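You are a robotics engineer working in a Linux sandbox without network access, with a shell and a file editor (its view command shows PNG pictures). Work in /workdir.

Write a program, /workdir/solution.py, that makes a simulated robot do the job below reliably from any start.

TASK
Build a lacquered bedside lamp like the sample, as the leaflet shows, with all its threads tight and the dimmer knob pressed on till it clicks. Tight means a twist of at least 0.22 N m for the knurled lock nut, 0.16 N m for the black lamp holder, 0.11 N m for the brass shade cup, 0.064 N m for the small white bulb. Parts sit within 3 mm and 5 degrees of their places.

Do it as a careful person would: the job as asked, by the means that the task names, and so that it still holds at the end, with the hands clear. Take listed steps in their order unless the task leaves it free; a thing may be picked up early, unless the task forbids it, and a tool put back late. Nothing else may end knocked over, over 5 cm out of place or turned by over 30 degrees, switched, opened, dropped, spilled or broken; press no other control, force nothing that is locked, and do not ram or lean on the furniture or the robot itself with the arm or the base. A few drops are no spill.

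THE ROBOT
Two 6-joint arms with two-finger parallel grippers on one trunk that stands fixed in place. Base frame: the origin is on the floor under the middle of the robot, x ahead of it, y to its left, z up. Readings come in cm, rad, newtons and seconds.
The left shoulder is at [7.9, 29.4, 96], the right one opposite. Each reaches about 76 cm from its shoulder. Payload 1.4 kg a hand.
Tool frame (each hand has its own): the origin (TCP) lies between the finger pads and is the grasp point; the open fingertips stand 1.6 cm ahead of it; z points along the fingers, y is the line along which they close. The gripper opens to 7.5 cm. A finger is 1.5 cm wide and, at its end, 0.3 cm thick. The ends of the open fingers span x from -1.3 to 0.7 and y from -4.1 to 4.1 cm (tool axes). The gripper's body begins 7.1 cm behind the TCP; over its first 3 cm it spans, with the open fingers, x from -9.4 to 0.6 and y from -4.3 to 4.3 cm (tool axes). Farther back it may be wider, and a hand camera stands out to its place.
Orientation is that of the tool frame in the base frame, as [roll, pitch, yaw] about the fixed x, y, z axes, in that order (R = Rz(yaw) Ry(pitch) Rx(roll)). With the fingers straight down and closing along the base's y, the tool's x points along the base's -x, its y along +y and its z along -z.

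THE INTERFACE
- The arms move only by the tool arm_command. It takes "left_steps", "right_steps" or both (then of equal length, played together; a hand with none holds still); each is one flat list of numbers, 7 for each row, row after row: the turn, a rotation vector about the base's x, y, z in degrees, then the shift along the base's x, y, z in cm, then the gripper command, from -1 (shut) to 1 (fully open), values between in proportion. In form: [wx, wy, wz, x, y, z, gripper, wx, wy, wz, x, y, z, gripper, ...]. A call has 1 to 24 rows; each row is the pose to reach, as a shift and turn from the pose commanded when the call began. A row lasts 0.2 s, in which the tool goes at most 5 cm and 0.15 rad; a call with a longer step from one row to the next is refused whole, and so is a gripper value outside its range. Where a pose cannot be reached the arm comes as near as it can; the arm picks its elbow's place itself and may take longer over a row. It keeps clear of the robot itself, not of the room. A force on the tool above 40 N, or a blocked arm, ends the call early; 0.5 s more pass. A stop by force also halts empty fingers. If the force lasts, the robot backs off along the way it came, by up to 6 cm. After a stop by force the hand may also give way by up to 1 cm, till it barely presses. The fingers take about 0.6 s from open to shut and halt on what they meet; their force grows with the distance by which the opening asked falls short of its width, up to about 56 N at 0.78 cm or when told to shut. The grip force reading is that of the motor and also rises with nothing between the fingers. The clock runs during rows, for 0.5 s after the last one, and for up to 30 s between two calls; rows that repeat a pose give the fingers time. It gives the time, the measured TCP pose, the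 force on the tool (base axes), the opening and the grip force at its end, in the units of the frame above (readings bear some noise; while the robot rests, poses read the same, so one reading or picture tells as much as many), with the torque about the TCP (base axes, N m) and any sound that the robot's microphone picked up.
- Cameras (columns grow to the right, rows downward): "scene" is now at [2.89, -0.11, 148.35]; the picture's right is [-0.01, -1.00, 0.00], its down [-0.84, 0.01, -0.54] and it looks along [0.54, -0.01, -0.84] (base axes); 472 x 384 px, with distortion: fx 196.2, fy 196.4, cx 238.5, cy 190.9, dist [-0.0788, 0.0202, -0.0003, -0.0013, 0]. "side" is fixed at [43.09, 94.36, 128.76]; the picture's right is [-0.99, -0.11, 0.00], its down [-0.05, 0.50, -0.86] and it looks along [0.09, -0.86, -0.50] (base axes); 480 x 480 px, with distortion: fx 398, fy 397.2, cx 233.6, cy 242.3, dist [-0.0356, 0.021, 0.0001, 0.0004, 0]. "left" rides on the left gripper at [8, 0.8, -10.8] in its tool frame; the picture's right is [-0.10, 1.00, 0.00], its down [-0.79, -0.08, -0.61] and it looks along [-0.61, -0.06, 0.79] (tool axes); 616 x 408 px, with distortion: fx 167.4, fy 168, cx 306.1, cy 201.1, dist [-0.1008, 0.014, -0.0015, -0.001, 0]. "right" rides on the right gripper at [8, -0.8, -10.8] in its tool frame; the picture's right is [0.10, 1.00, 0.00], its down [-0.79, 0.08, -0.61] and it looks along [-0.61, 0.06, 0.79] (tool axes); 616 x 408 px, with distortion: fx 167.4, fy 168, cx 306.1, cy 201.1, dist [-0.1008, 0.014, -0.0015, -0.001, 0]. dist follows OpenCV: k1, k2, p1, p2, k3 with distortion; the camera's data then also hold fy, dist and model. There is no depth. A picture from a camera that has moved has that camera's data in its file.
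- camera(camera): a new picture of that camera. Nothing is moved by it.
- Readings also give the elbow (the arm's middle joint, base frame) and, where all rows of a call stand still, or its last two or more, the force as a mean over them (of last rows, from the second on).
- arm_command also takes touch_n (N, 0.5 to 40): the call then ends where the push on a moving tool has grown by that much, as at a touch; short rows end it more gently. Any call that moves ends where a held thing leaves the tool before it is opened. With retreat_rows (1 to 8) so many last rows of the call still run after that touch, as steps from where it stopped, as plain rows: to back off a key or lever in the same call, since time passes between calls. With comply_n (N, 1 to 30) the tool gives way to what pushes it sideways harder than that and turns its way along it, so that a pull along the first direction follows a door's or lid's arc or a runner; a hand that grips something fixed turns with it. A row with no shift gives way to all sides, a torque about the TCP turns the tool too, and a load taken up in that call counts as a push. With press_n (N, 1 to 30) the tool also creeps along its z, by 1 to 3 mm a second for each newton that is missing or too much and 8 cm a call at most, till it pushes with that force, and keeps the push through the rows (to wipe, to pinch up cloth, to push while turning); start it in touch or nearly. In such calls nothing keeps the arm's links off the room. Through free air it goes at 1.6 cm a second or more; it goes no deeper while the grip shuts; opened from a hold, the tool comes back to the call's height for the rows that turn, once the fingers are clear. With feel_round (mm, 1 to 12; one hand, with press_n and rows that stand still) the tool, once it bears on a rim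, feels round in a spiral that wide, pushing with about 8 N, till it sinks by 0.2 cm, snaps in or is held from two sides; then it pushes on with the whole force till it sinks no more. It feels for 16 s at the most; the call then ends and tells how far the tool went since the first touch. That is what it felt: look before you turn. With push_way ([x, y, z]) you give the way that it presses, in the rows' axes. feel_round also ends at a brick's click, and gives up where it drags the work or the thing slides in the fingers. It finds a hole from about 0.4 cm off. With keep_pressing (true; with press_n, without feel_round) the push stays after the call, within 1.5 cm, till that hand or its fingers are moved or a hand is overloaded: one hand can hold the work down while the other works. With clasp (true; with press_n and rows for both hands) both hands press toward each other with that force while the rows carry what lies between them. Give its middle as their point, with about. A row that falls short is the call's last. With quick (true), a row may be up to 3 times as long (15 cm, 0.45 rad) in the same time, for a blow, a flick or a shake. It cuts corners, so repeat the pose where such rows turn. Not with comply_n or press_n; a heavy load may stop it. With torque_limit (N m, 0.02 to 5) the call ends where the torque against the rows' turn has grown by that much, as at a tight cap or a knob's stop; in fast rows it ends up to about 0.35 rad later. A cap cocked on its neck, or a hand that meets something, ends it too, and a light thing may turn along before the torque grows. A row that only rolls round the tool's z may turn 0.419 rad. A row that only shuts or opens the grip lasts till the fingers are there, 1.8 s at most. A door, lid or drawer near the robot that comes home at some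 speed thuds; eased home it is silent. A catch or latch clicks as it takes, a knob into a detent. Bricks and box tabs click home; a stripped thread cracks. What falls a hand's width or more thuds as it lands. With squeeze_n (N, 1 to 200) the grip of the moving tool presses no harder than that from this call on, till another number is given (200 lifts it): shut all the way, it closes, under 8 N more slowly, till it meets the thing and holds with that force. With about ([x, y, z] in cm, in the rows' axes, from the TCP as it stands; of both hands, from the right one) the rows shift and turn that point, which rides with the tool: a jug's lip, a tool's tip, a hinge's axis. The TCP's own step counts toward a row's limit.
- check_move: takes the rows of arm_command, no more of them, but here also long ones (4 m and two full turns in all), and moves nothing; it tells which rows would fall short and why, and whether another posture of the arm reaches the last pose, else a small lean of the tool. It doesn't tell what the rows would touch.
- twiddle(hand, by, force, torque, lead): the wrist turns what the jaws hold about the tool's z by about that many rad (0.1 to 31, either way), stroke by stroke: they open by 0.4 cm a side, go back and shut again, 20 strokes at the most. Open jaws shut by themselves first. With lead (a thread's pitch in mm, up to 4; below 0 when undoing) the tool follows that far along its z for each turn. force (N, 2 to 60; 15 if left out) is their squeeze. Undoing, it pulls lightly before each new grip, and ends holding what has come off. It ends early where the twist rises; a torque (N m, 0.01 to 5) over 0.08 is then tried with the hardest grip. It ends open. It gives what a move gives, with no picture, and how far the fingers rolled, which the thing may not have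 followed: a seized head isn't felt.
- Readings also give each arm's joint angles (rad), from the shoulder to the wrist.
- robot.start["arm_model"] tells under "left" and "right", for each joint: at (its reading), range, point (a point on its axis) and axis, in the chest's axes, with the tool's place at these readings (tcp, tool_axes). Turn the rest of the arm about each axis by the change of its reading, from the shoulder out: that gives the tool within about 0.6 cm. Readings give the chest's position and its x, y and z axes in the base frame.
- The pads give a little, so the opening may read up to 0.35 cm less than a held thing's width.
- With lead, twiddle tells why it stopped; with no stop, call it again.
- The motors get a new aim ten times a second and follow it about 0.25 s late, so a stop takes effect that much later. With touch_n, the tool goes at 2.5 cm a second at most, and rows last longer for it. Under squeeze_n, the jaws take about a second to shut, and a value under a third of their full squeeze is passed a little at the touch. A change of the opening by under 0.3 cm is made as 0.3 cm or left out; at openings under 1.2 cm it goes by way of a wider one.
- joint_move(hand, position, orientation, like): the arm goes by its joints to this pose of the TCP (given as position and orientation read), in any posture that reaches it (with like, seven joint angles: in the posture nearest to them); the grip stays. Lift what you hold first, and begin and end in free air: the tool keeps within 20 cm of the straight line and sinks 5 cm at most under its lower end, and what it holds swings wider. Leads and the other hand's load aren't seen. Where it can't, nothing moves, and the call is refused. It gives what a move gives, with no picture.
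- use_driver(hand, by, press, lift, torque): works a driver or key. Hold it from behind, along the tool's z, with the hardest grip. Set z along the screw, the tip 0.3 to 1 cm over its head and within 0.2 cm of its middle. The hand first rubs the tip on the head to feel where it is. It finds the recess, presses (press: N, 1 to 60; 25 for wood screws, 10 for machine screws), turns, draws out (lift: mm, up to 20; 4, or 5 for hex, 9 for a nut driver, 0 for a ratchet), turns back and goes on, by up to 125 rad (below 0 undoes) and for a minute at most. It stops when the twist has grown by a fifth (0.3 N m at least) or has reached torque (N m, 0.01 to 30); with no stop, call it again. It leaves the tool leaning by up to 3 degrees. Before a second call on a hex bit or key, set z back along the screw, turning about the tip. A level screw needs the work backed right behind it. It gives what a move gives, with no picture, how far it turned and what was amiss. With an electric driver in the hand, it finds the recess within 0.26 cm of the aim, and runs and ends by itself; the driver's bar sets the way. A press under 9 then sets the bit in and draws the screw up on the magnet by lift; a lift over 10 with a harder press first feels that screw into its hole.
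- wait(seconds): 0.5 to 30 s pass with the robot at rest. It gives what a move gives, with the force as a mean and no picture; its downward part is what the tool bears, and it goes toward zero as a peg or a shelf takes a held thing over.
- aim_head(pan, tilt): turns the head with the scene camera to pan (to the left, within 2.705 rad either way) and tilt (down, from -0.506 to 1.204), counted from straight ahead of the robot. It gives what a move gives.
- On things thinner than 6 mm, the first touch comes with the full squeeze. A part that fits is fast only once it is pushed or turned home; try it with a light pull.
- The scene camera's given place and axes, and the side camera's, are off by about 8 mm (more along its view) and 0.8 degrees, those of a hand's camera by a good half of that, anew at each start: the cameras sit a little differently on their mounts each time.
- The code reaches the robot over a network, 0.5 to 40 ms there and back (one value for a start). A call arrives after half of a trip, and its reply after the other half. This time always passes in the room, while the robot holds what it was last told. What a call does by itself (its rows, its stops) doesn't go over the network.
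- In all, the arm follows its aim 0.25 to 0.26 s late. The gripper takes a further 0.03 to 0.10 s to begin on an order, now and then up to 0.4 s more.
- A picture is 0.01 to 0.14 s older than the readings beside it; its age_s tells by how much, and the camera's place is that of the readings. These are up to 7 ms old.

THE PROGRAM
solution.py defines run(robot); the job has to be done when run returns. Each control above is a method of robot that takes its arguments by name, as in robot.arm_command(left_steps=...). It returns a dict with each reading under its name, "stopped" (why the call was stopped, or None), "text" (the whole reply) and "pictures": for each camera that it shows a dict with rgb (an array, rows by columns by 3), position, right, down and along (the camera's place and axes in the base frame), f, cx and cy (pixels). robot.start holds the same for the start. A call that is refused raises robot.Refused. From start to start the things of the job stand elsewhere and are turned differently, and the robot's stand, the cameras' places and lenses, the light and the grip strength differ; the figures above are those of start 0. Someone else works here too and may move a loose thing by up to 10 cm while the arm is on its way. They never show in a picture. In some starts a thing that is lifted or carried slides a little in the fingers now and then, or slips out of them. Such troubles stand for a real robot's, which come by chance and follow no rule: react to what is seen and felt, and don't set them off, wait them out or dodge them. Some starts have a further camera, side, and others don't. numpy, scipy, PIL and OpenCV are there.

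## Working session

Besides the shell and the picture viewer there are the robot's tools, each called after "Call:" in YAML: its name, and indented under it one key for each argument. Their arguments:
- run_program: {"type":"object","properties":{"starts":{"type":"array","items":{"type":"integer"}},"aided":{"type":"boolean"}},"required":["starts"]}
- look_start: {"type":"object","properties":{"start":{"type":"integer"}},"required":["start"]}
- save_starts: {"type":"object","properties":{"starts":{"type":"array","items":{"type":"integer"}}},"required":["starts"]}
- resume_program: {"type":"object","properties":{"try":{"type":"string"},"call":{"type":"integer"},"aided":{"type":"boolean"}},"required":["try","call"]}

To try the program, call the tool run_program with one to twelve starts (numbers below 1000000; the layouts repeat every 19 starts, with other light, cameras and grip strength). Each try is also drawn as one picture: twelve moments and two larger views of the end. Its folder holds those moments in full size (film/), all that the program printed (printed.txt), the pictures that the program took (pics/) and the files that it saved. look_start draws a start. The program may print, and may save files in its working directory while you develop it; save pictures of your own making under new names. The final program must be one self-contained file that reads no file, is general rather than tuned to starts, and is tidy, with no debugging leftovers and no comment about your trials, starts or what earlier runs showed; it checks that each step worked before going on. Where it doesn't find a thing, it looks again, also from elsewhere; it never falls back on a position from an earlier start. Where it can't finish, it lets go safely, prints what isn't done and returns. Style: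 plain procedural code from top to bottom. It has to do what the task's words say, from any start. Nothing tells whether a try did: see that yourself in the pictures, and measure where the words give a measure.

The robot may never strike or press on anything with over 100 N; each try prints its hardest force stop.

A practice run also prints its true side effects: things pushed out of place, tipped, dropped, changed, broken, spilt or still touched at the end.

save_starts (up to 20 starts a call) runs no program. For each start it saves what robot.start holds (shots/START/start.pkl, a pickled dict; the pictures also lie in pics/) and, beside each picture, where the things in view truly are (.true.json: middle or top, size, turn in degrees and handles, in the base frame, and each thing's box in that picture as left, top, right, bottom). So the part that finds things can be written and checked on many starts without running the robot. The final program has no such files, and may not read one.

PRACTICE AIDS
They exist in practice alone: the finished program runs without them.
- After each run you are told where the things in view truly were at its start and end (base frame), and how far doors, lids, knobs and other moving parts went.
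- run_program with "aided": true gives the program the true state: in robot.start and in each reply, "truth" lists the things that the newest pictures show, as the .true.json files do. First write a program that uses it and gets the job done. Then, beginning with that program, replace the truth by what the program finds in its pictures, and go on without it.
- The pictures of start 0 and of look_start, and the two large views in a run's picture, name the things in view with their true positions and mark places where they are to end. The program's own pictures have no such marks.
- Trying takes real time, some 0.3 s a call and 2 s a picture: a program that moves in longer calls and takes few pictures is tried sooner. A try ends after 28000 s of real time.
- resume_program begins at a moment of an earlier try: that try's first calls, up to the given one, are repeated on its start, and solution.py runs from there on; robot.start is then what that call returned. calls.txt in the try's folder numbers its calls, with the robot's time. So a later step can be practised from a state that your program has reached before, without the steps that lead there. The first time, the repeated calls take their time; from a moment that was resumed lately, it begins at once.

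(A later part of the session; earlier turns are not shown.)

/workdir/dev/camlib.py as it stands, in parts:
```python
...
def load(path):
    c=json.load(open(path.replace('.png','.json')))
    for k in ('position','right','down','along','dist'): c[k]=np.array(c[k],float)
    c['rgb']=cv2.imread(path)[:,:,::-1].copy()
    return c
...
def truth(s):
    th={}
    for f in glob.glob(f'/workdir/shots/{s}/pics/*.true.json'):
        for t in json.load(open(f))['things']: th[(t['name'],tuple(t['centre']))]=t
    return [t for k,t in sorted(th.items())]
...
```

View /workdir/v/m.png

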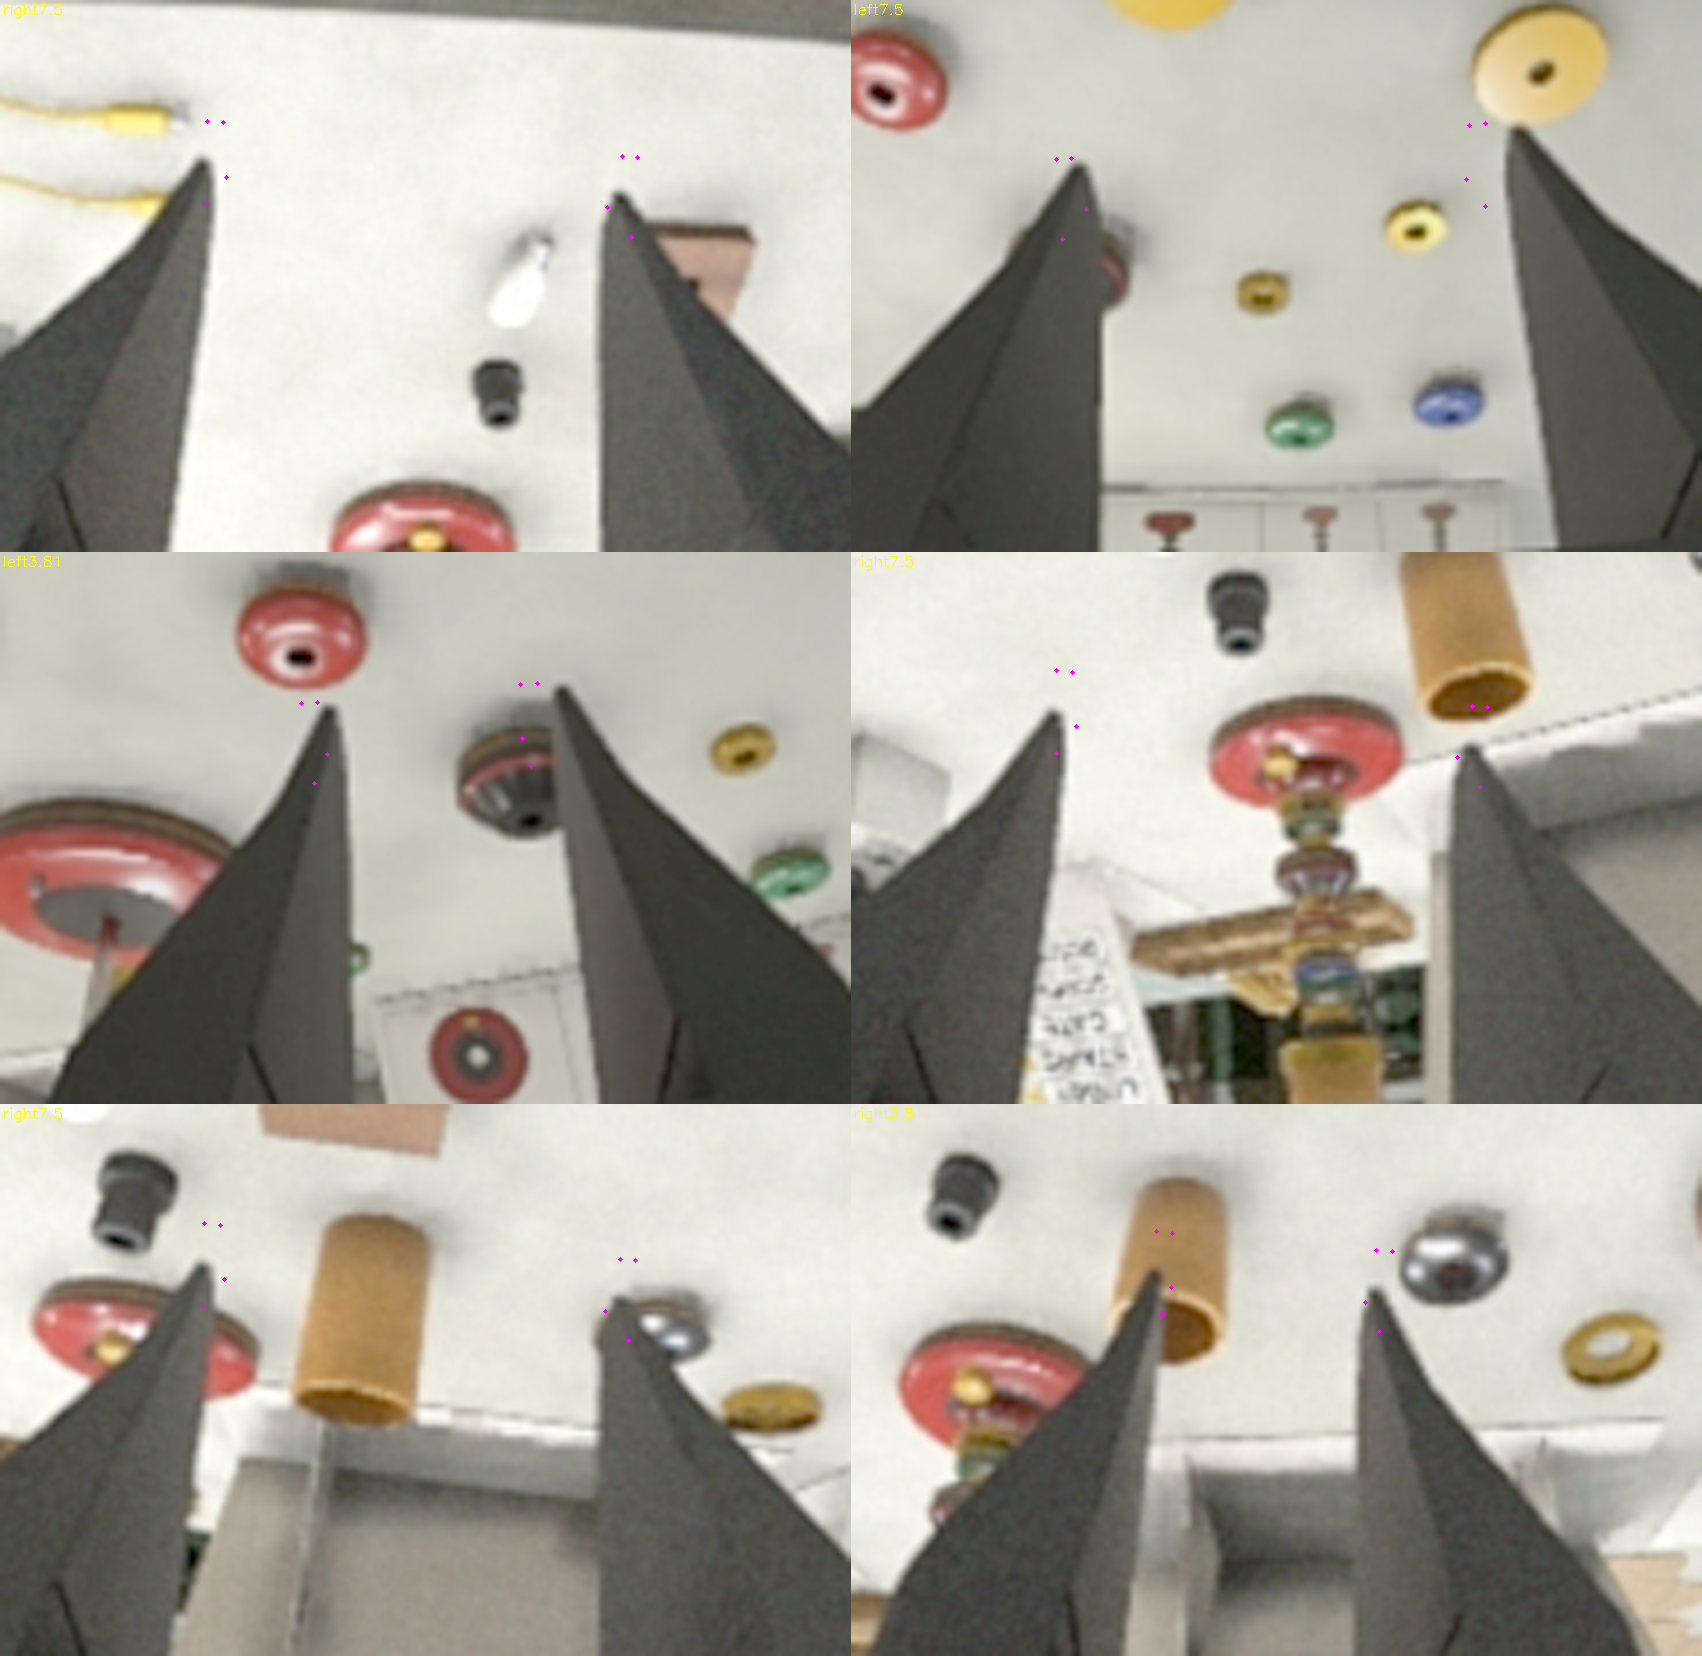

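```bash
cd /workdir; echo ------; cat dev/base.py; echo ------; cat dev/camlib.py; ls dev runs shots v
```

```text
------
import numpy as np, cv2, pickle
from scipy.spatial.transform import Rotation as Rot
np.set_printoptions(precision=3,suppress=True,linewidth=200)
DOWN = np.diag([-1.,1,-1]); IDX=[0,1,3,4,5,6]
S = {}
def Rz(a): return Rot.from_euler('z',a,degrees=True).as_matrix()
def Ry(a): return Rot.from_euler('y',a,degrees=True).as_matrix()
def Rx(a): return Rot.from_euler('x',a,degrees=True).as_matrix()
def RR(t,y): return Rz(y)@Ry(-t)@DOWN
def rv(R): return Rot.from_matrix(R).as_rotvec()
def pose(r,h): return np.array(r[h+'_position'],float), Rot.from_euler('xyz',r[h+'_orientation']).as_matrix()
def fk(h,q,full=False):
    m=S[h]['m']; R=np.eye(3);t=np.zeros(3); ax=[];pt=[]
    for k,i in enumerate(IDX):
        a=np.array(m['axis'][i]);p=np.array(m['point'][i]); a=a/np.linalg.norm(a)
        ax.append(R@a);pt.append(R@p+t)
        Q=cv2.Rodrigues(a*(q[k]-m['at'][i]))[0]
        t=t+R@(p-Q@p);R=R@Q
    P=R@np.array(m['tcp'])+t+[0,0,96];T=R@Rot.from_matrix(np.array(m['tool_axes']).T).as_matrix()
    if full: return P,T,np.array(ax),np.array(pt)+[0,0,96]
    return P,T
def ik(h,p,R,q0=None):
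    q=np.array(S[h]['q'] if q0 is None else q0,float); rg=np.array(S[h]['m']['range'])[IDX]
    for it in range(60):
        P,T,ax,pt=fk(h,q,True)
        e=np.r_[p-P,20*rv(R@T.T)]
        if np.linalg.norm(e)<1e-3: break
        J=np.vstack([np.cross(ax,P-pt).T,20*ax.T])
        dq=np.linalg.solve(J.T@J+0.2*np.eye(6),J.T@e)
        q=np.clip(q+dq/max(1,np.abs(dq).max()/0.3),rg[:,0],rg[:,1])
    return q,np.linalg.norm(e)
def init(robot):
    S['robot']=robot; S['r']=robot.start; S['log']=[]
    for h in ('left','right'):
        p,R=pose(robot.start,h); m=robot.start['arm_model'][h]
        S[h]=dict(p=p,R=R,g=1.0,m=m,q=np.array(m['at'])[IDX])
    note(robot.start,'start')
def note(r,tag=''):
    if 't' in r: S['r']=r
    d={k:v for k,v in r.items() if k!='pictures'}
    for h in ('left','right'): d[h+'_cmd']=(S[h]['p'].copy(),S[h]['R'].copy(),S[h]['q'].copy())
    d['pics']={c:{k:v for k,v in p.items()} for c,p in r.get('pictures',{}).items()}
    S['log'].append((tag,d))
    extra=[l for l in r['text'].split('\n') if not l.startswith(('left_','right_','chest','head','t:','taken','left joints','right joints'))]
    if extra: print('   >>',tag,extra)
def play(h,poses,g=None,**kw):
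    c=S[h]; g=c['g'] if g is None else g; c['g']=g
    while poses:
        part,poses=poses[:24],poses[24:]
        rows=[]
        for p,R in part: rows+=[*np.degrees(rv(R@c['R'].T)),*(p-c['p']),g]
        r=S['robot'].arm_command(**{h+'_steps':[float(x) for x in rows]},**kw)
        c['p'],c['R']=part[-1]; c['q']=ik(h,*part[-1])[0]
        note(r,'go '+h)
        if r['stopped']: break
    return r
def go(h,p=None,R=None,g=None,v=4.0,hold=0,n=None,**kw):
    c=S[h]; p=c['p'] if p is None else np.array(p,float); R=c['R'] if R is None else R
    w=rv(R@c['R'].T); d=p-c['p']
    n=n or max(1,int(np.ceil(max(np.linalg.norm(d)/v,np.linalg.norm(w)/0.14))))
    fr=list(np.arange(1,n+1)/n)+[1.0]*hold
    poses=[(c['p']+d*f,Rot.from_rotvec(w*f).as_matrix()@c['R']) for f in fr]
    q=c['q']
    for a,b in poses:
        q,e=ik(h,a,b,q)
        assert e<0.05,('unreachable',h,a,p,q)
    return play(h,poses,g,**kw)
def goq(h,q,**kw): return go(h,*fk(h,q),**kw)
def cam(c):
    r=S['robot'].camera(camera=c); note(r,'cam '+c); return r['pictures'][c]
def qread(h): return ik(h,*pose(S['r'],h),np.array(S['r'][h+'_joint angles'])[IDX])[0]
def show(h,tag=''):
    p,R=pose(S['r'],h); c=S[h]
    print(tag,h,'t',S['r']['t'],'cmd',np.round(c['p'],2),'err',np.round(p-c['p'],2),'rot',np.round(np.degrees(rv(R@c['R'].T)),2),'dq',np.round(1000*(np.array(S['r'][h+'_joint angles'])[IDX]-c['q'])),'F',S['r'][h+'_force'],'T',S['r'][h+'_wrist_torque'],'w',S['r'][h+'_width'],S['r'][h+'_gripper_force'],S['r']['stopped'] or '')
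def dump():
    pickle.dump(S['log'],open('log.pkl','wb'))
------
import numpy as np, cv2, json, pickle
def load(path):
    c=json.load(open(path.replace('.png','.json')))
    for k in ('position','right','down','along','dist'): c[k]=np.array(c[k],float)
    c['rgb']=cv2.imread(path)[:,:,::-1].copy()
    return c
def project(c,P):
    P=np.atleast_2d(P)-c['position']
    z=P@c['along']; x=P@c['right']/z; y=P@c['down']/z
    k1,k2,p1,p2,k3=c['dist']; r2=x*x+y*y; g=1+k1*r2+k2*r2*r2+k3*r2**3
    xd=x*g+2*p1*x*y+p2*(r2+2*x*x); yd=y*g+p1*(r2+2*y*y)+2*p2*x*y
    return np.c_[c['f']*xd+c['cx'],c['fy']*yd+c['cy']]
def ray(c,uv):
    uv=np.atleast_2d(np.array(uv,float))
    K=np.array([[c['f'],0,c['cx']],[0,c['fy'],c['cy']],[0,0,1]])
    n=cv2.undistortPointsIter(uv.reshape(-1,1,2),K,c['dist'],None,None,(3,50,1e-9)).reshape(-1,2)
    d=n[:,:1]*c['right']+n[:,1:]*c['down']+c['along']
    return d/np.linalg.norm(d,axis=1,keepdims=True)
def onz(c,uv,z):
    d=ray(c,uv); t=(z-c['position'][2])/d[:,2]
    return c['position']+d*t[:,None]
def tri(cs,uvs):
    A=np.zeros((3,3));b=np.zeros(3)
    for c,uv in zip(cs,uvs):
        d=ray(c,uv)[0];M=np.eye(3)-np.outer(d,d);A+=M;b+=M@c['position']
    return np.linalg.solve(A,b)
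import glob
from scipy.spatial.transform import Rotation as Rot
from scipy.optimize import least_squares
np.set_printoptions(precision=3,suppress=True,linewidth=200)
def truth(s):
    th={}
    for f in glob.glob(f'/workdir/shots/{s}/pics/*.true.json'):
        for t in json.load(open(f))['things']: th[(t['name'],tuple(t['centre']))]=t
    return [t for k,t in sorted(th.items())]
def moved(c,x):
    Q=Rot.from_rotvec(x[3:6]).as_matrix(); d=dict(c)
    d['position']=c['position']+x[:3]
    for k in ('right','down','along'): d[k]=Q@c[k]
    return d
def virt(c,P,half=4.0,n=300):
    d=P-c['position'];D=np.linalg.norm(d);d=d/D
    r=np.cross(d,[0,0,1]);r/=np.linalg.norm(r);u=np.cross(d,r)
    g=np.linspace(-half,half,n);X,Y=np.meshgrid(g,g)
    uv=project(c,(P+X[...,None]*r+Y[...,None]*u).reshape(-1,3)).reshape(n,n,2).astype(np.float32)
    return cv2.remap(c['rgb'],uv[...,0],uv[...,1],cv2.INTER_CUBIC)
def logpics(run):
    L=pickle.load(open(f'/workdir/runs/{run}/log.pkl','rb'));out=[]
    for tag,d in L:
        for n,p in d['pics'].items():
            if tag=='start' or tag.startswith('cam'):
                p=dict(p);p['name']=n;p['r']=last if 't' not in d else d;p['tag']=tag;out.append(p)
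        if 't' in d: last=d
    return out
dev:
ba.py
ba004.pkl
base.py
camlib.py
closeups.py
errm.py
grip.py
kin.py
mont.py
p004.pkl
pnp0.py

runs:
002_start0
003_start0
004_start0
005_start0
006_start0

shots:
0
1
10
11
12
13
14
15
16
17
18
2
3
4
5
6
7
8
9

v:
all0.png
all12.png
all16.png
all4.png
all8.png
left.png
m.png
right.png
scene.png
side.png
```

```bash
cd /workdir; cat dev/ba.py; echo -----; cat dev/errm.py; echo -----; cat dev/mont.py; echo ----; cat dev/kin.py
```

```text
import sys; sys.path.insert(0,'dev')
from camlib import *
from scipy.sparse import lil_matrix
PROF={ # r,z
'amber lamp shade':[(2.55,0),(2.55,7.8)],
'black lamp holder':[(1.58,0),(1.58,1.2),(1.25,3.4)],
'black shade crown':[(2.2,0),(2.85,.65),(2.85,1.0),(2.3,1.65),(1.5,2.1)],
'black vase':[(1.5,0),(2.75,1.0),(2.75,1.9),(1.45,3.2)],
'bead':[(1.2,0),(1.8,.3),(2.08,.75),(2.08,1.05),(1.8,1.5),(1.2,1.8)],
'brass shade cup':[(2.93,0),(2.93,1.4)],
'brass spacer':[(1.28,0),(1.28,.8)],
'green neck':[(1.87,0),(1.87,.7),(1.6,1.1),(1.1,1.4)],
'knurled lock nut':[(1.5,0),(1.5,.9)],
'red cone':[(2.85,0),(2.85,.5),(2.3,1.2),(1.4,1.8)],
'yellow disc':[(2.43,0),(2.43,.9)],
'knob':[(1.03,0),(1.03,1.2)],
'base':[(6.5,0),(6.5,1.3),(5.8,2.1),(4.5,2.6)],
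}
PROF={k:np.array(v,float) for k,v in PROF.items()}
A=np.linspace(0,2*np.pi,96,endpoint=False);CIR=np.c_[np.cos(A),np.sin(A),0*A]
def sil(c,prof,P,n=32):
    X=(prof[:,None,:1]*CIR[None]+prof[:,None,1:]*[0,0,1]).reshape(-1,3)
    d=X+P-c['position']
    if (d@c['along']/np.linalg.norm(d,axis=1)).min()<0.35: return None
    uv=project(c,X+P)
    h=cv2.convexHull(uv.astype(np.float32),returnPoints=False)[:,0]
    q=uv[h];s=np.r_[0,np.cumsum(np.linalg.norm(np.roll(q,-1,0)-q,axis=1))]
    t=np.linspace(0,s[-1],n,endpoint=False);k=np.searchsorted(s,t,'right')-1;w=(t-s[k])/(s[k+1]-s[k])
    i0,i1=h[k],h[(k+1)%len(h)];e=uv[i1]-uv[i0];N=np.c_[e[:,1],-e[:,0]]/np.linalg.norm(e,axis=1)[:,None]
    p=uv[i0]+e*w[:,None];N*=np.sign(((p-q.mean(0))*N).sum(1))[:,None]
    return i0,i1,w,p,N
def edges(img,p,N,reach):
    s=np.arange(-reach-1.5,reach+1.51,0.25);G=(p[:,None]+N[:,None]*s[None,:,None]).astype(np.float32)
    V=cv2.remap(img,G[...,0],G[...,1],cv2.INTER_CUBIC,borderValue=0)
    g=np.linalg.norm(V[:,6:]-V[:,:-6],axis=2);s=s[3:-3]
    out=V[:,6:];sat=(out.max(2)-out.min(2))/(out.max(2)+10)
    sc=g*np.exp(-s**2/2/reach**2)*np.clip(1.6-2.5*sat,0.15,1)
    k=sc[:,3:-3].argmax(1)+3;i=np.arange(len(p))
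    for _ in range(2): k=np.clip(k+np.sign(g[i,k+1]-g[i,k-1]).astype(int)*(np.maximum(g[i,k+1],g[i,k-1])>g[i,k]),2,len(s)-3)
    a,b,cc=g[i,k-2],g[i,k],g[i,k+2];o=np.clip(0.5*(a-cc)/np.minimum(a-2*b+cc,-1e-6),-1,1)*0.5
    return s[k]+o,b
def usable(c,p):
    return (p[:,0]>4)&(p[:,0]<611)&(p[:,1]>4)&(p[:,1]<403)&~((p[:,1]>175)&(np.abs(p[:,0]-306)<25+np.clip(p[:,1]-130,0,125)))
if __name__=='__main__':
    T=[dict(name='bead' if 'bead' in t['name'] else t['name'],P=np.r_[t['centre'][:2],74.],sd=0.035) for t in truth(0) if 'bulb' not in t['name']]
    T+=[dict(name='knob',P=np.array([35.7,-7.9,74]),sd=2),dict(name='base',P=np.array([54.9,4.6,74]),sd=2),dict(name='base',P=np.array([69.,-41,74]),sd=2)]
    for t in T: t['P0']=t['P'].copy()
    PP=pickle.load(open('dev/p004.pkl','rb'));cams=[]
    for d in PP:
        c=d['read'];h=c['name'];R=Rot.from_euler('xyz',c['r'][h+'_orientation']).as_matrix();p=np.array(c['r'][h+'_position'])
        w=R@np.radians([0.1,-2.8,-0.2] if h=='left' else [1.5,1.2,2.1]);dp=np.array([.6,-.55,.1] if h=='left' else [-.1,0,-.65])
        c['x']=np.r_[p+dp+Rot.from_rotvec(w).apply(c['position']-p)-c['position'],w];c['x0']=c['x'].copy();c['img']=c['rgb'].astype(np.float32);cams.append(c)
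    names=list(PROF);off=np.cumsum([0]+[PROF[n].size for n in names]);prof0=np.concatenate([PROF[n].ravel() for n in names])
    psd=np.concatenate([np.c_[np.full(len(PROF[n]),.15),[1e-3]+[.08]*(len(PROF[n])-2)+[.3 if n in('knob','base') else .03]].ravel() for n in names])
    def gather(c,reach):
        m=moved(c,c['x']);O=[];S_=[sil(m,PROF[t['name']],t['P'],80 if t['name']=='base' else 28) for t in T]
        for k,t in enumerate(T):
            if S_[k] is None: continue
            i0,i1,w,p,N=S_[k];ok=usable(c,p)
            if np.ptp(p,axis=0).max()<11: continue
            for k2,s2 in enumerate(S_):
                if k2!=k and s2 is not None: ok&=((p[:,None]-s2[3][None])*s2[4][None]).sum(2).max(1)>2.5
            if 'holder' in t['name']: ok&=(i0//96==2)==(i1//96==2)
            o,g=edges(c['img'],p,N,reach);ok&=g>22
            if ok.sum()<12: continue
            j=off[names.index(t['name'])]
            O.append(np.c_[np.full(len(p),k),j+2*(i0//96),j+2*(i1//96),i0%96,i1%96,w,N,(p*N).sum(1)+o][ok])
        return np.vstack(O) if O else np.zeros((0,9))
    def res(c,x,O,pr,XY):
        k,a,b,i,j=O[:,:5].T.astype(int);w=O[:,5:6];m=moved(c,x);B=np.c_[XY[k],np.full(len(k),74.)]
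        u0=project(m,B+CIR[i]*pr[a,None]+pr[a+1,None]*[0,0,1]);u1=project(m,B+CIR[j]*pr[b,None]+pr[b+1,None]*[0,0,1])
        return ((u0*(1-w)+u1*w)*O[:,6:8]).sum(1)-O[:,8]
    pr=prof0.copy();XY=np.array([t['P'][:2] for t in T]);XY0=XY.copy();xsd=np.repeat([t['sd'] for t in T],2)
    for it,reach in enumerate((7,6,5,4,3,2,2,1.5,1.5)):
        nc=len(cams);n=6*nc+len(pr)+XY.size;H=np.zeros((n,n));gr=np.zeros(n);allr=[]
        for i,c in enumerate(cams):
            O=gather(c,reach);c['O']=O;sd=np.r_[[1.]*3,[.04]*3]
            if len(O):
                c['x']=least_squares(lambda x:np.r_[res(c,x,O,pr,XY)*0.5,(x-c['x0'])/sd*.3],c['x'],loss='cauchy',f_scale=reach*.08).x
                v=np.r_[c['x'],pr,XY.ravel()];f=lambda v:res(c,v[:6],O,v[6:6+len(pr)],v[6+len(pr):].reshape(-1,2))
                r=f(v);J=np.array([(f(v+1e-5*e)-r)/1e-5 for e in np.eye(len(v))]).T;W=1/(1+(r/(reach*.2))**2)/0.5**2
                ix=np.r_[6*i:6*i+6,6*nc:n];H[np.ix_(ix,ix)]+=J.T@(J*W[:,None]);gr[ix]+=J.T@(W*r);allr.append(r);c['res']=r
                c['cov']=np.linalg.inv(J[:,:6].T@(J[:,:6]*W[:,None])+np.diag(1/sd**2))
            ix=np.arange(6*i,6*i+6);H[ix,ix]+=1/sd**2;gr[ix]+=(c['x']-c['x0'])/sd**2
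        ix=np.arange(6*nc,n);s=np.r_[psd,xsd];H[ix,ix]+=1/s**2;gr[ix]+=np.r_[pr-prof0,(XY-XY0).ravel()]/s**2
        dv=-np.linalg.solve(H,gr)
        if it>=1:
            for i,c in enumerate(cams): c['x']=c['x']+dv[6*i:6*i+6]
            pr+=dv[6*nc:6*nc+len(pr)];XY+=dv[6*nc+len(pr):].reshape(-1,2)
        for i,nm in enumerate(names): PROF[nm]=pr[off[i]:off[i+1]].reshape(-1,2).copy()
        for t,xy in zip(T,XY): t['P'][:2]=xy
        print(it,len(np.concatenate(allr)),np.median(np.abs(np.concatenate(allr))))
    for n in names: print(n,PROF[n].round(2).tolist())
    print([(t['name'][:9],(t['P']-t['P0'])[:2].round(2).tolist()) for t in T])
    for c in cams:
        h=c['name'];R=Rot.from_euler('xyz',c['r'][h+'_orientation']).as_matrix();p=np.array(c['r'][h+'_position']);x=c['x']
        dp=c['position']+x[:3]+Rot.from_rotvec(x[3:]).apply(p-c['position'])-p
        print(h[0],len(set(c['O'][:,0])),'dtcp',dp.round(2),'rot tool',np.degrees(R.T@x[3:]).round(1),'sd %.2f'%np.degrees(np.sqrt(np.trace(c['cov'][3:,3:]))),'%.2f'%np.median(np.abs(c['res'])))
        del c['img']
    pickle.dump((cams,T,PROF),open('dev/ba004.pkl','wb'))
-----
import sys; sys.path.insert(0,'dev')
from camlib import *
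import base as B
cams,T,PROF=pickle.load(open('dev/ba004.pkl','rb'))
st=pickle.load(open('shots/0/start.pkl','rb'))
for h in ('left','right'):
    B.S[h]=dict(m=st['arm_model'][h],q=np.array(st['arm_model'][h]['at'])[B.IDX])
    rows=[];prev=None
    for c in cams:
        if c['name']!=h: continue
        r=c['r'];p,R=B.pose(r,h);qr=np.array(r[h+'_joint angles'])[B.IDX];q=B.ik(h,p,R,qr)[0]
        P,Tt,ax,pt=B.fk(h,q,True);J=np.vstack([np.cross(ax,c['position']-pt).T,ax.T])
        M=np.zeros((6,6));M[:3,:3]=R;M[3:,3:]=R
        W=np.linalg.cholesky(np.linalg.inv(c['cov']*4+np.diag([.02]*3+[.0005]*3)**2)).T
        # gravity torques: masses at forearm, hand
        g=np.array([0,0,-1.]);tau=np.zeros(6)
        for m_,pos,upto in ((1.4,(pt[1]+pt[2])/2,2),(1.0,(pt[2]+pt[3])/2,3),(.9,pt[4],4),(.8,P+R@[0,0,-9],6)):
            tau[:upto]+=m_*(np.cross(pos-pt,g)*ax).sum(1)[:upto]*.098
        d=np.sign(q-prev) if prev is not None else np.zeros(6);prev=q
        rows.append(dict(J=J,M=M,W=W,x=c['x'],q=q,tau=tau,d=d,e=r[h+'_cmd'][2]-q,p=p,c=c,R=R))
    def fit(name,feat):
        A=np.vstack([r['W']@feat(r) for r in rows]);b=np.concatenate([r['W']@r['x'] for r in rows]);n=A.shape[1]
        sol=np.linalg.solve(A.T@A+np.eye(n)*1e-1,A.T@b)
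        E=[]
        for r in rows:
            if np.trace(r['c']['cov'][3:,3:])>np.radians(.16)**2: continue
            e=r['x']-feat(r)@sol;E.append(np.r_[e[:3]+np.cross(e[3:],r['p']-r['c']['position']),np.degrees(r['R'].T@e[3:])])
        print(h,name,n,'chi %.2f'%np.sqrt(((A@sol-b)**2).sum()/(len(b)-n)),np.std(E,axis=0).round(2));return sol
    fit('mount',lambda r:r['M'])
    s=fit('mount+off',lambda r:np.c_[r['M'],r['J']]);print(s)
    s=fit('+flex',lambda r:np.c_[r['M'],r['J'],r['J']*r['tau']]);print(s)
    s=fit('+dir',lambda r:np.c_[r['M'],r['J'],r['J']*r['d']]);print(s)
    s=fit('+err',lambda r:np.c_[r['M'],r['J'],r['J']*r['e']]);print(s)
    s=fit('+gain',lambda r:np.c_[r['M'],r['J'],r['J']*(r['q']-[0,.3,1.8,.5,1.57,0])]);print(s)
    s=fit('+flex+dir',lambda r:np.c_[r['M'],r['J'],r['J']*r['tau'],r['J']*r['d']]);print(s)
    s=fit('+flex+dir+gain',lambda r:np.c_[r['M'],r['J'],r['J']*r['tau'],r['J']*r['d'],r['J']*(r['q']-[0,.3,1.8,.5,1.57,0])]);print(s)
    print('----')
    def fit2(name,feat,sd):
        A=np.vstack([r['W']@feat(r) for r in rows]);b=np.concatenate([r['W']@r['x'] for r in rows]);n=A.shape[1];sd=np.array(sd)
        sol=np.linalg.solve(A.T@A+np.diag(1/sd**2),A.T@b);E=[]
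        for k,r in enumerate(rows):
            if np.trace(r['c']['cov'][3:,3:])>np.radians(.16)**2: continue
            m=np.ones(len(b),bool);m[6*k:6*k+6]=False
            s=np.linalg.solve(A[m].T@A[m]+np.diag(1/sd**2),A[m].T@b[m])
            e=r['x']-feat(r)@s;E.append(np.r_[e[:3]+np.cross(e[3:],r['p']-r['c']['position']),np.degrees(r['R'].T@e[3:])])
        print('##',h,name,n,'chi %.2f'%np.sqrt(((A@sol-b)**2).sum()/(len(b)-n)),'LOO',np.std(E,axis=0).round(2));return sol
    def Wd(r):
        c=r['c']['position']-[6,30 if h=='left' else -30,92];M=np.eye(6);M[:3,3:]=np.cross(np.eye(3),c).T;return M
    b0=[.5]*3+[.02]*3+[.04]*6
    s=fit2('base',lambda r:np.c_[r['M'],r['J'],Wd(r)],b0+[.5]*3+[.01]*3);print('##',s)
    s=fit2('base dir',lambda r:np.c_[r['M'],r['J'],Wd(r),r['J']*r['d']],b0+[.5]*3+[.01]*3+[.003]*6);print('##',s)
    s=fit2('base dir flex',lambda r:np.c_[r['M'],r['J'],Wd(r),r['J']*r['d'],r['J']*r['tau']],b0+[.5]*3+[.01]*3+[.003]*6+[.01]*6);print('##',s)
    s=fit2('base dir flex gain',lambda r:np.c_[r['M'],r['J'],Wd(r),r['J']*r['d'],r['J']*r['tau'],r['J']*(r['q']-[0,.3,1.8,.5,1.57,0])],b0+[.5]*3+[.01]*3+[.003]*6+[.01]*6+[.01]*6);print('##',s)
    s=fit2('base dir flex links',lambda r:np.c_[r['M'],r['J'],Wd(r),r['J']*r['d'],r['J']*r['tau'],np.r_[B.fk(h,r['q'],True)[3][2:4].T-B.fk(h,r['q'],True)[3][1:3].T,np.zeros((3,2))]],b0+[.5]*3+[.01]*3+[.003]*6+[.01]*6+[.01]*2);print('##',s)
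    s=fit2('plain',lambda r:np.c_[r['M'],r['J']],b0)
    for r in rows:
        if np.trace(r['c']['cov'][3:,3:])>np.radians(.12)**2: continue
        print('##',(1000*np.linalg.solve(r['J'],r['x']-r['M']@s[:6])).round(),r['q'].round(1),r['d'],r['tau'][1:].round(1))
-----
import sys
from PIL import Image, ImageDraw
def mont(files,out,cols=2,scale=1.0,rot=False,crop=None):
    ims=[]
    for f in files:
        im=Image.open(f).convert('RGB')
        if crop: im=im.crop(crop)
        if rot and ('left' in f or 'right' in f): im=im.rotate(180)
        im=im.resize((int(im.width*scale),int(im.height*scale)),Image.LANCZOS)
        ImageDraw.Draw(im).text((3,3),f.split('/')[-1],fill=(255,0,255)); ims.append(im)
    w=max(i.width for i in ims);h=max(i.height for i in ims)
    W=Image.new('RGB',(w*cols,h*((len(ims)+cols-1)//cols)))
    for k,i in enumerate(ims): W.paste(i,((k%cols)*w,(k//cols)*h))
    W.save(out)
if __name__=='__main__':
    import argparse
    a=argparse.ArgumentParser();a.add_argument('f',nargs='+');a.add_argument('-o',default='v/m.png');a.add_argument('-c',type=int,default=2);a.add_argument('-s',type=float,default=1);a.add_argument('-r',action='store_true');a.add_argument('-x',default=None)
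    a=a.parse_args(); mont(a.f,a.o,a.c,a.s,a.r,tuple(map(int,a.x.split(','))) if a.x else None)
----
import numpy as np, pickle
from scipy.spatial.transform import Rotation as Rot
def fk(m,q,full=False):
    R=np.eye(3);t=np.zeros(3); ax=[];pt=[]
    for i in range(7):
        a=np.array(m['axis'][i]);p=np.array(m['point'][i])
        if not a.any(): continue
        a=a/np.linalg.norm(a)
        ax.append(R@a);pt.append(R@p+t)
        Q=Rot.from_rotvec(a*(q[i]-m['at'][i])).as_matrix()
        t=t+R@(p-Q@p);R=R@Q
    P=R@np.array(m['tcp'])+t+[0,0,96];T=R@np.array(m['tool_axes']).T
    if full: return P,T,np.array(ax),np.array(pt)+[0,0,96]
    return P,T
IDX=[0,1,3,4,5,6]
def ik(m,p,R,q0=None,lim=True):
    q=np.array(m['at'] if q0 is None else q0,float); rg=np.array(m['range'])
    for it in range(60):
        P,T,ax,pt=fk(m,q,True)
        e=np.r_[p-P,20*Rot.from_matrix(R@T.T).as_rotvec()]
        if np.linalg.norm(e)<1e-3: break
        J=np.vstack([np.cross(ax,P-pt).T,20*ax.T])
        dq=np.linalg.solve(J.T@J+0.5*np.eye(6),J.T@e)
        q[IDX]+=dq/max(1,np.abs(dq).max()/0.3)
        if lim: q=np.clip(q,rg[:,0],rg[:,1])
    return q,np.linalg.norm(e)
```

View /workdir/start0/pics/000_scene.png

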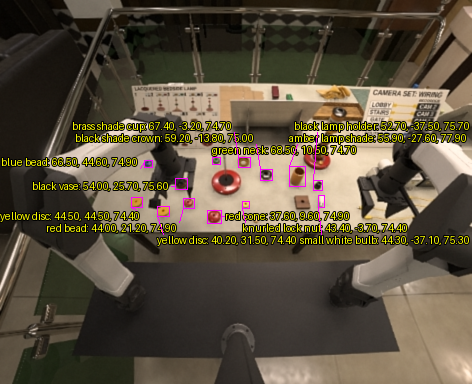

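View /workdir/start0/pics/000_side.png

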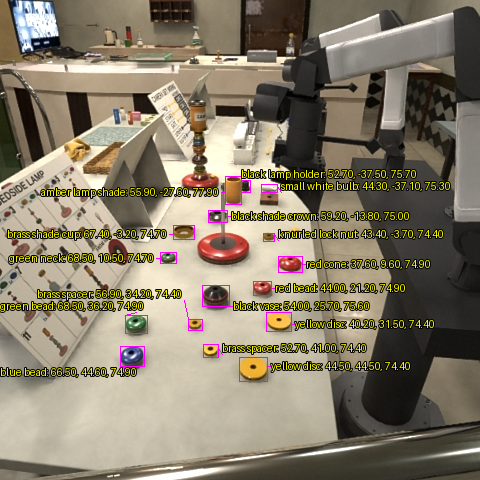

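```bash
cd /workdir; python3 -c "
import sys; sys.path.insert(0,'dev')
from camlib import *
for t in truth(0): print(t)
st=pickle.load(open('shots/0/start.pkl','rb'))
print(st['arm_model']['right'])
print(st['text'])
"; ls runs/006_start0; cat runs/006_start0/calls.txt | head -20
```

```text
{'name': 'amber lamp shade', 'centre': [55.9, -27.6, 77.9], 'size': [5.2, 4.9, 7.8], 'yaw': -107.0, 'tilt': 0, 'foot_top_z': [74.0, 81.8], 'box': [136, 209, 172, 242]}
{'name': 'black lamp holder', 'centre': [52.7, -37.5, 75.7], 'size': [3.2, 3.0, 3.4], 'yaw': 28.0, 'tilt': 0, 'foot_top_z': [74.0, 77.4], 'box': [118, 206, 136, 220]}
{'name': 'black shade crown', 'centre': [59.2, -13.8, 75.0], 'size': [5.8, 5.5, 2.1], 'yaw': 63.0, 'tilt': 0, 'foot_top_z': [74.0, 76.1], 'box': [195, 216, 216, 231]}
{'name': 'black vase', 'centre': [54.0, 25.7, 75.6], 'size': [5.6, 5.3, 3.2], 'yaw': -28.0, 'tilt': 0, 'foot_top_z': [74.0, 77.2], 'box': [333, 191, 356, 212]}
{'name': 'blue bead', 'centre': [66.5, 44.6, 74.9], 'size': [4.2, 4.0, 1.8], 'yaw': -105.0, 'tilt': 0, 'foot_top_z': [74.0, 75.8]}
{'name': 'brass shade cup', 'centre': [67.4, -3.2, 74.7], 'size': [5.9, 5.6, 1.4], 'yaw': -7.0, 'tilt': 0, 'foot_top_z': [74.0, 75.4]}
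{'name': 'brass spacer', 'centre': [52.7, 41.0, 74.4], 'size': [2.6, 2.5, 0.8], 'yaw': 56.0, 'tilt': 0, 'foot_top_z': [74.0, 74.8], 'box': [400, 185, 412, 195]}
{'name': 'brass spacer', 'centre': [56.9, 34.2, 74.4], 'size': [2.6, 2.5, 0.8], 'yaw': 66.0, 'tilt': 0, 'foot_top_z': [74.0, 74.8]}
{'name': 'green bead', 'centre': [68.5, 36.2, 74.9], 'size': [4.2, 4.0, 1.8], 'yaw': -47.0, 'tilt': 0, 'foot_top_z': [74.0, 75.8]}
{'name': 'green neck', 'centre': [68.5, 10.5, 74.7], 'size': [3.8, 3.6, 1.4], 'yaw': 16.0, 'tilt': 0, 'foot_top_z': [74.0, 75.4], 'box': [286, 233, 298, 242]}
{'name': 'knurled lock nut', 'centre': [43.4, -3.7, 74.4], 'size': [3.0, 2.9, 0.9], 'yaw': 81.0, 'tilt': 0, 'foot_top_z': [74.0, 74.9], 'box': [207, 166, 221, 179]}
{'name': 'red bead', 'centre': [44.0, 21.2, 74.9], 'size': [4.2, 4.0, 1.8], 'yaw': -10.0, 'tilt': 0, 'foot_top_z': [74.0, 75.8], 'box': [314, 156, 334, 175]}
{'name': 'red cone', 'centre': [37.6, 9.6, 74.9], 'size': [5.8, 5.5, 1.8], 'yaw': 43.0, 'tilt': 0, 'foot_top_z': [74.0, 75.8], 'box': [247, 124, 279, 156]}
{'name': 'small white bulb', 'centre': [44.3, -37.1, 75.3], 'size': [2.7, 2.7, 5.6], 'yaw': -118.0, 'tilt': 88, 'foot_top_z': [73.7, 76.9], 'box': [98, 180, 116, 200]}
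{'name': 'yellow disc', 'centre': [40.2, 31.5, 74.4], 'size': [4.9, 4.7, 0.9], 'yaw': -21.0, 'tilt': 0, 'foot_top_z': [74.0, 74.9], 'box': [363, 130, 390, 156]}
{'name': 'yellow disc', 'centre': [44.5, 44.5, 74.4], 'size': [4.9, 4.7, 0.9], 'yaw': -46.0, 'tilt': 0, 'foot_top_z': [74.0, 74.9], 'box': [419, 148, 444, 170]}
{'at': [-0.47805, 0.10036, 0.0, 1.79961, 1.25734, 1.58005, -0.47054], 'range': [[-2.58309, 3.01942], [-1.53589, 2.05949], [0.0, 0.0], [0.03491, 3.05433], [-1.53589, 1.53589], [0.03491, 3.10669], [-2.05949, 2.05949]], 'point': [[6.0, -30.0, -4.09], [7.78, -30.92, 0.0], [7.78, -30.92, 0.0], [10.13, -32.14, 26.27], [32.43, -43.69, 24.02], [35.84, -45.46, 16.56], [32.27, -43.65, 13.1]], 'axis': [[0.0, 0.0, 1.0], [0.4601, 0.8879, 0.0], [0.0, 0.0, 0.0], [0.4601, 0.8879, 0.0], [0.4601, 0.8879, 0.0], [-0.8878, 0.46, 0.0157], [-0.0182, -0.0009, -0.9998]], 'slides': [False, False, False, False, False, False, False], 'tcp': [27.63, -43.63, 0.08], 'tool_axes': [[-0.9998, 0.0075, 0.0182], [0.0075, 1.0, -0.0011], [-0.0182, -0.0009, -0.9998]]}
t: 0.0
left_position: [34.61, 19.4, 96.41]
left_orientation: [3.134, 0.009, 3.135]
left_force: [-1.0, 0.2, 0.0]
left_wrist_torque: [0.01, -0.01, -0.03]
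left_width: 7.5
left_gripper_force: 0.0
left_joint angles: [0.316, 0.281, 0.0, 1.566, 1.29, 1.58, 0.309]
left_elbow: [14.79, 27.1, 121.4]
right_position: [27.64, -43.63, 96.1]
right_orientation: [-3.14, -0.017, 3.135]
right_force: [0.4, 0.1, -1.0]
right_wrist_torque: [0.03, 0.03, -0.04]
right_width: 7.5
right_gripper_force: 0.1
right_joint angles: [-0.478, 0.101, 0.0, 1.799, 1.257, 1.58, -0.471]
right_elbow: [10.08, -32.11, 122.3]
chest position: [0.0, 0.02, 96.01]
chest axes: [[1.0, 0.0, 0.0], [0.0, 1.0, 0.0], [0.0, 0.0, 1.0]]
head pan, tilt: [-0.014, 1.005]
calls.txt
film
film.png
log.pkl
pics
printed.txt
solution.py
1 3.0 s arm_command
2 3.0 s camera
3 5.0 s arm_command
4 5.0 s camera
5 7.8 s arm_command
6 7.8 s camera
7 10.6 s arm_command
8 10.6 s camera
9 16.0 s arm_command
10 17.0 s arm_command
11 17.0 s camera
12 19.2 s arm_command
13 19.2 s camera
14 24.6 s arm_command
15 25.9 s arm_command
16 26.0 s camera
17 28.7 s arm_command
18 28.8 s camera
```

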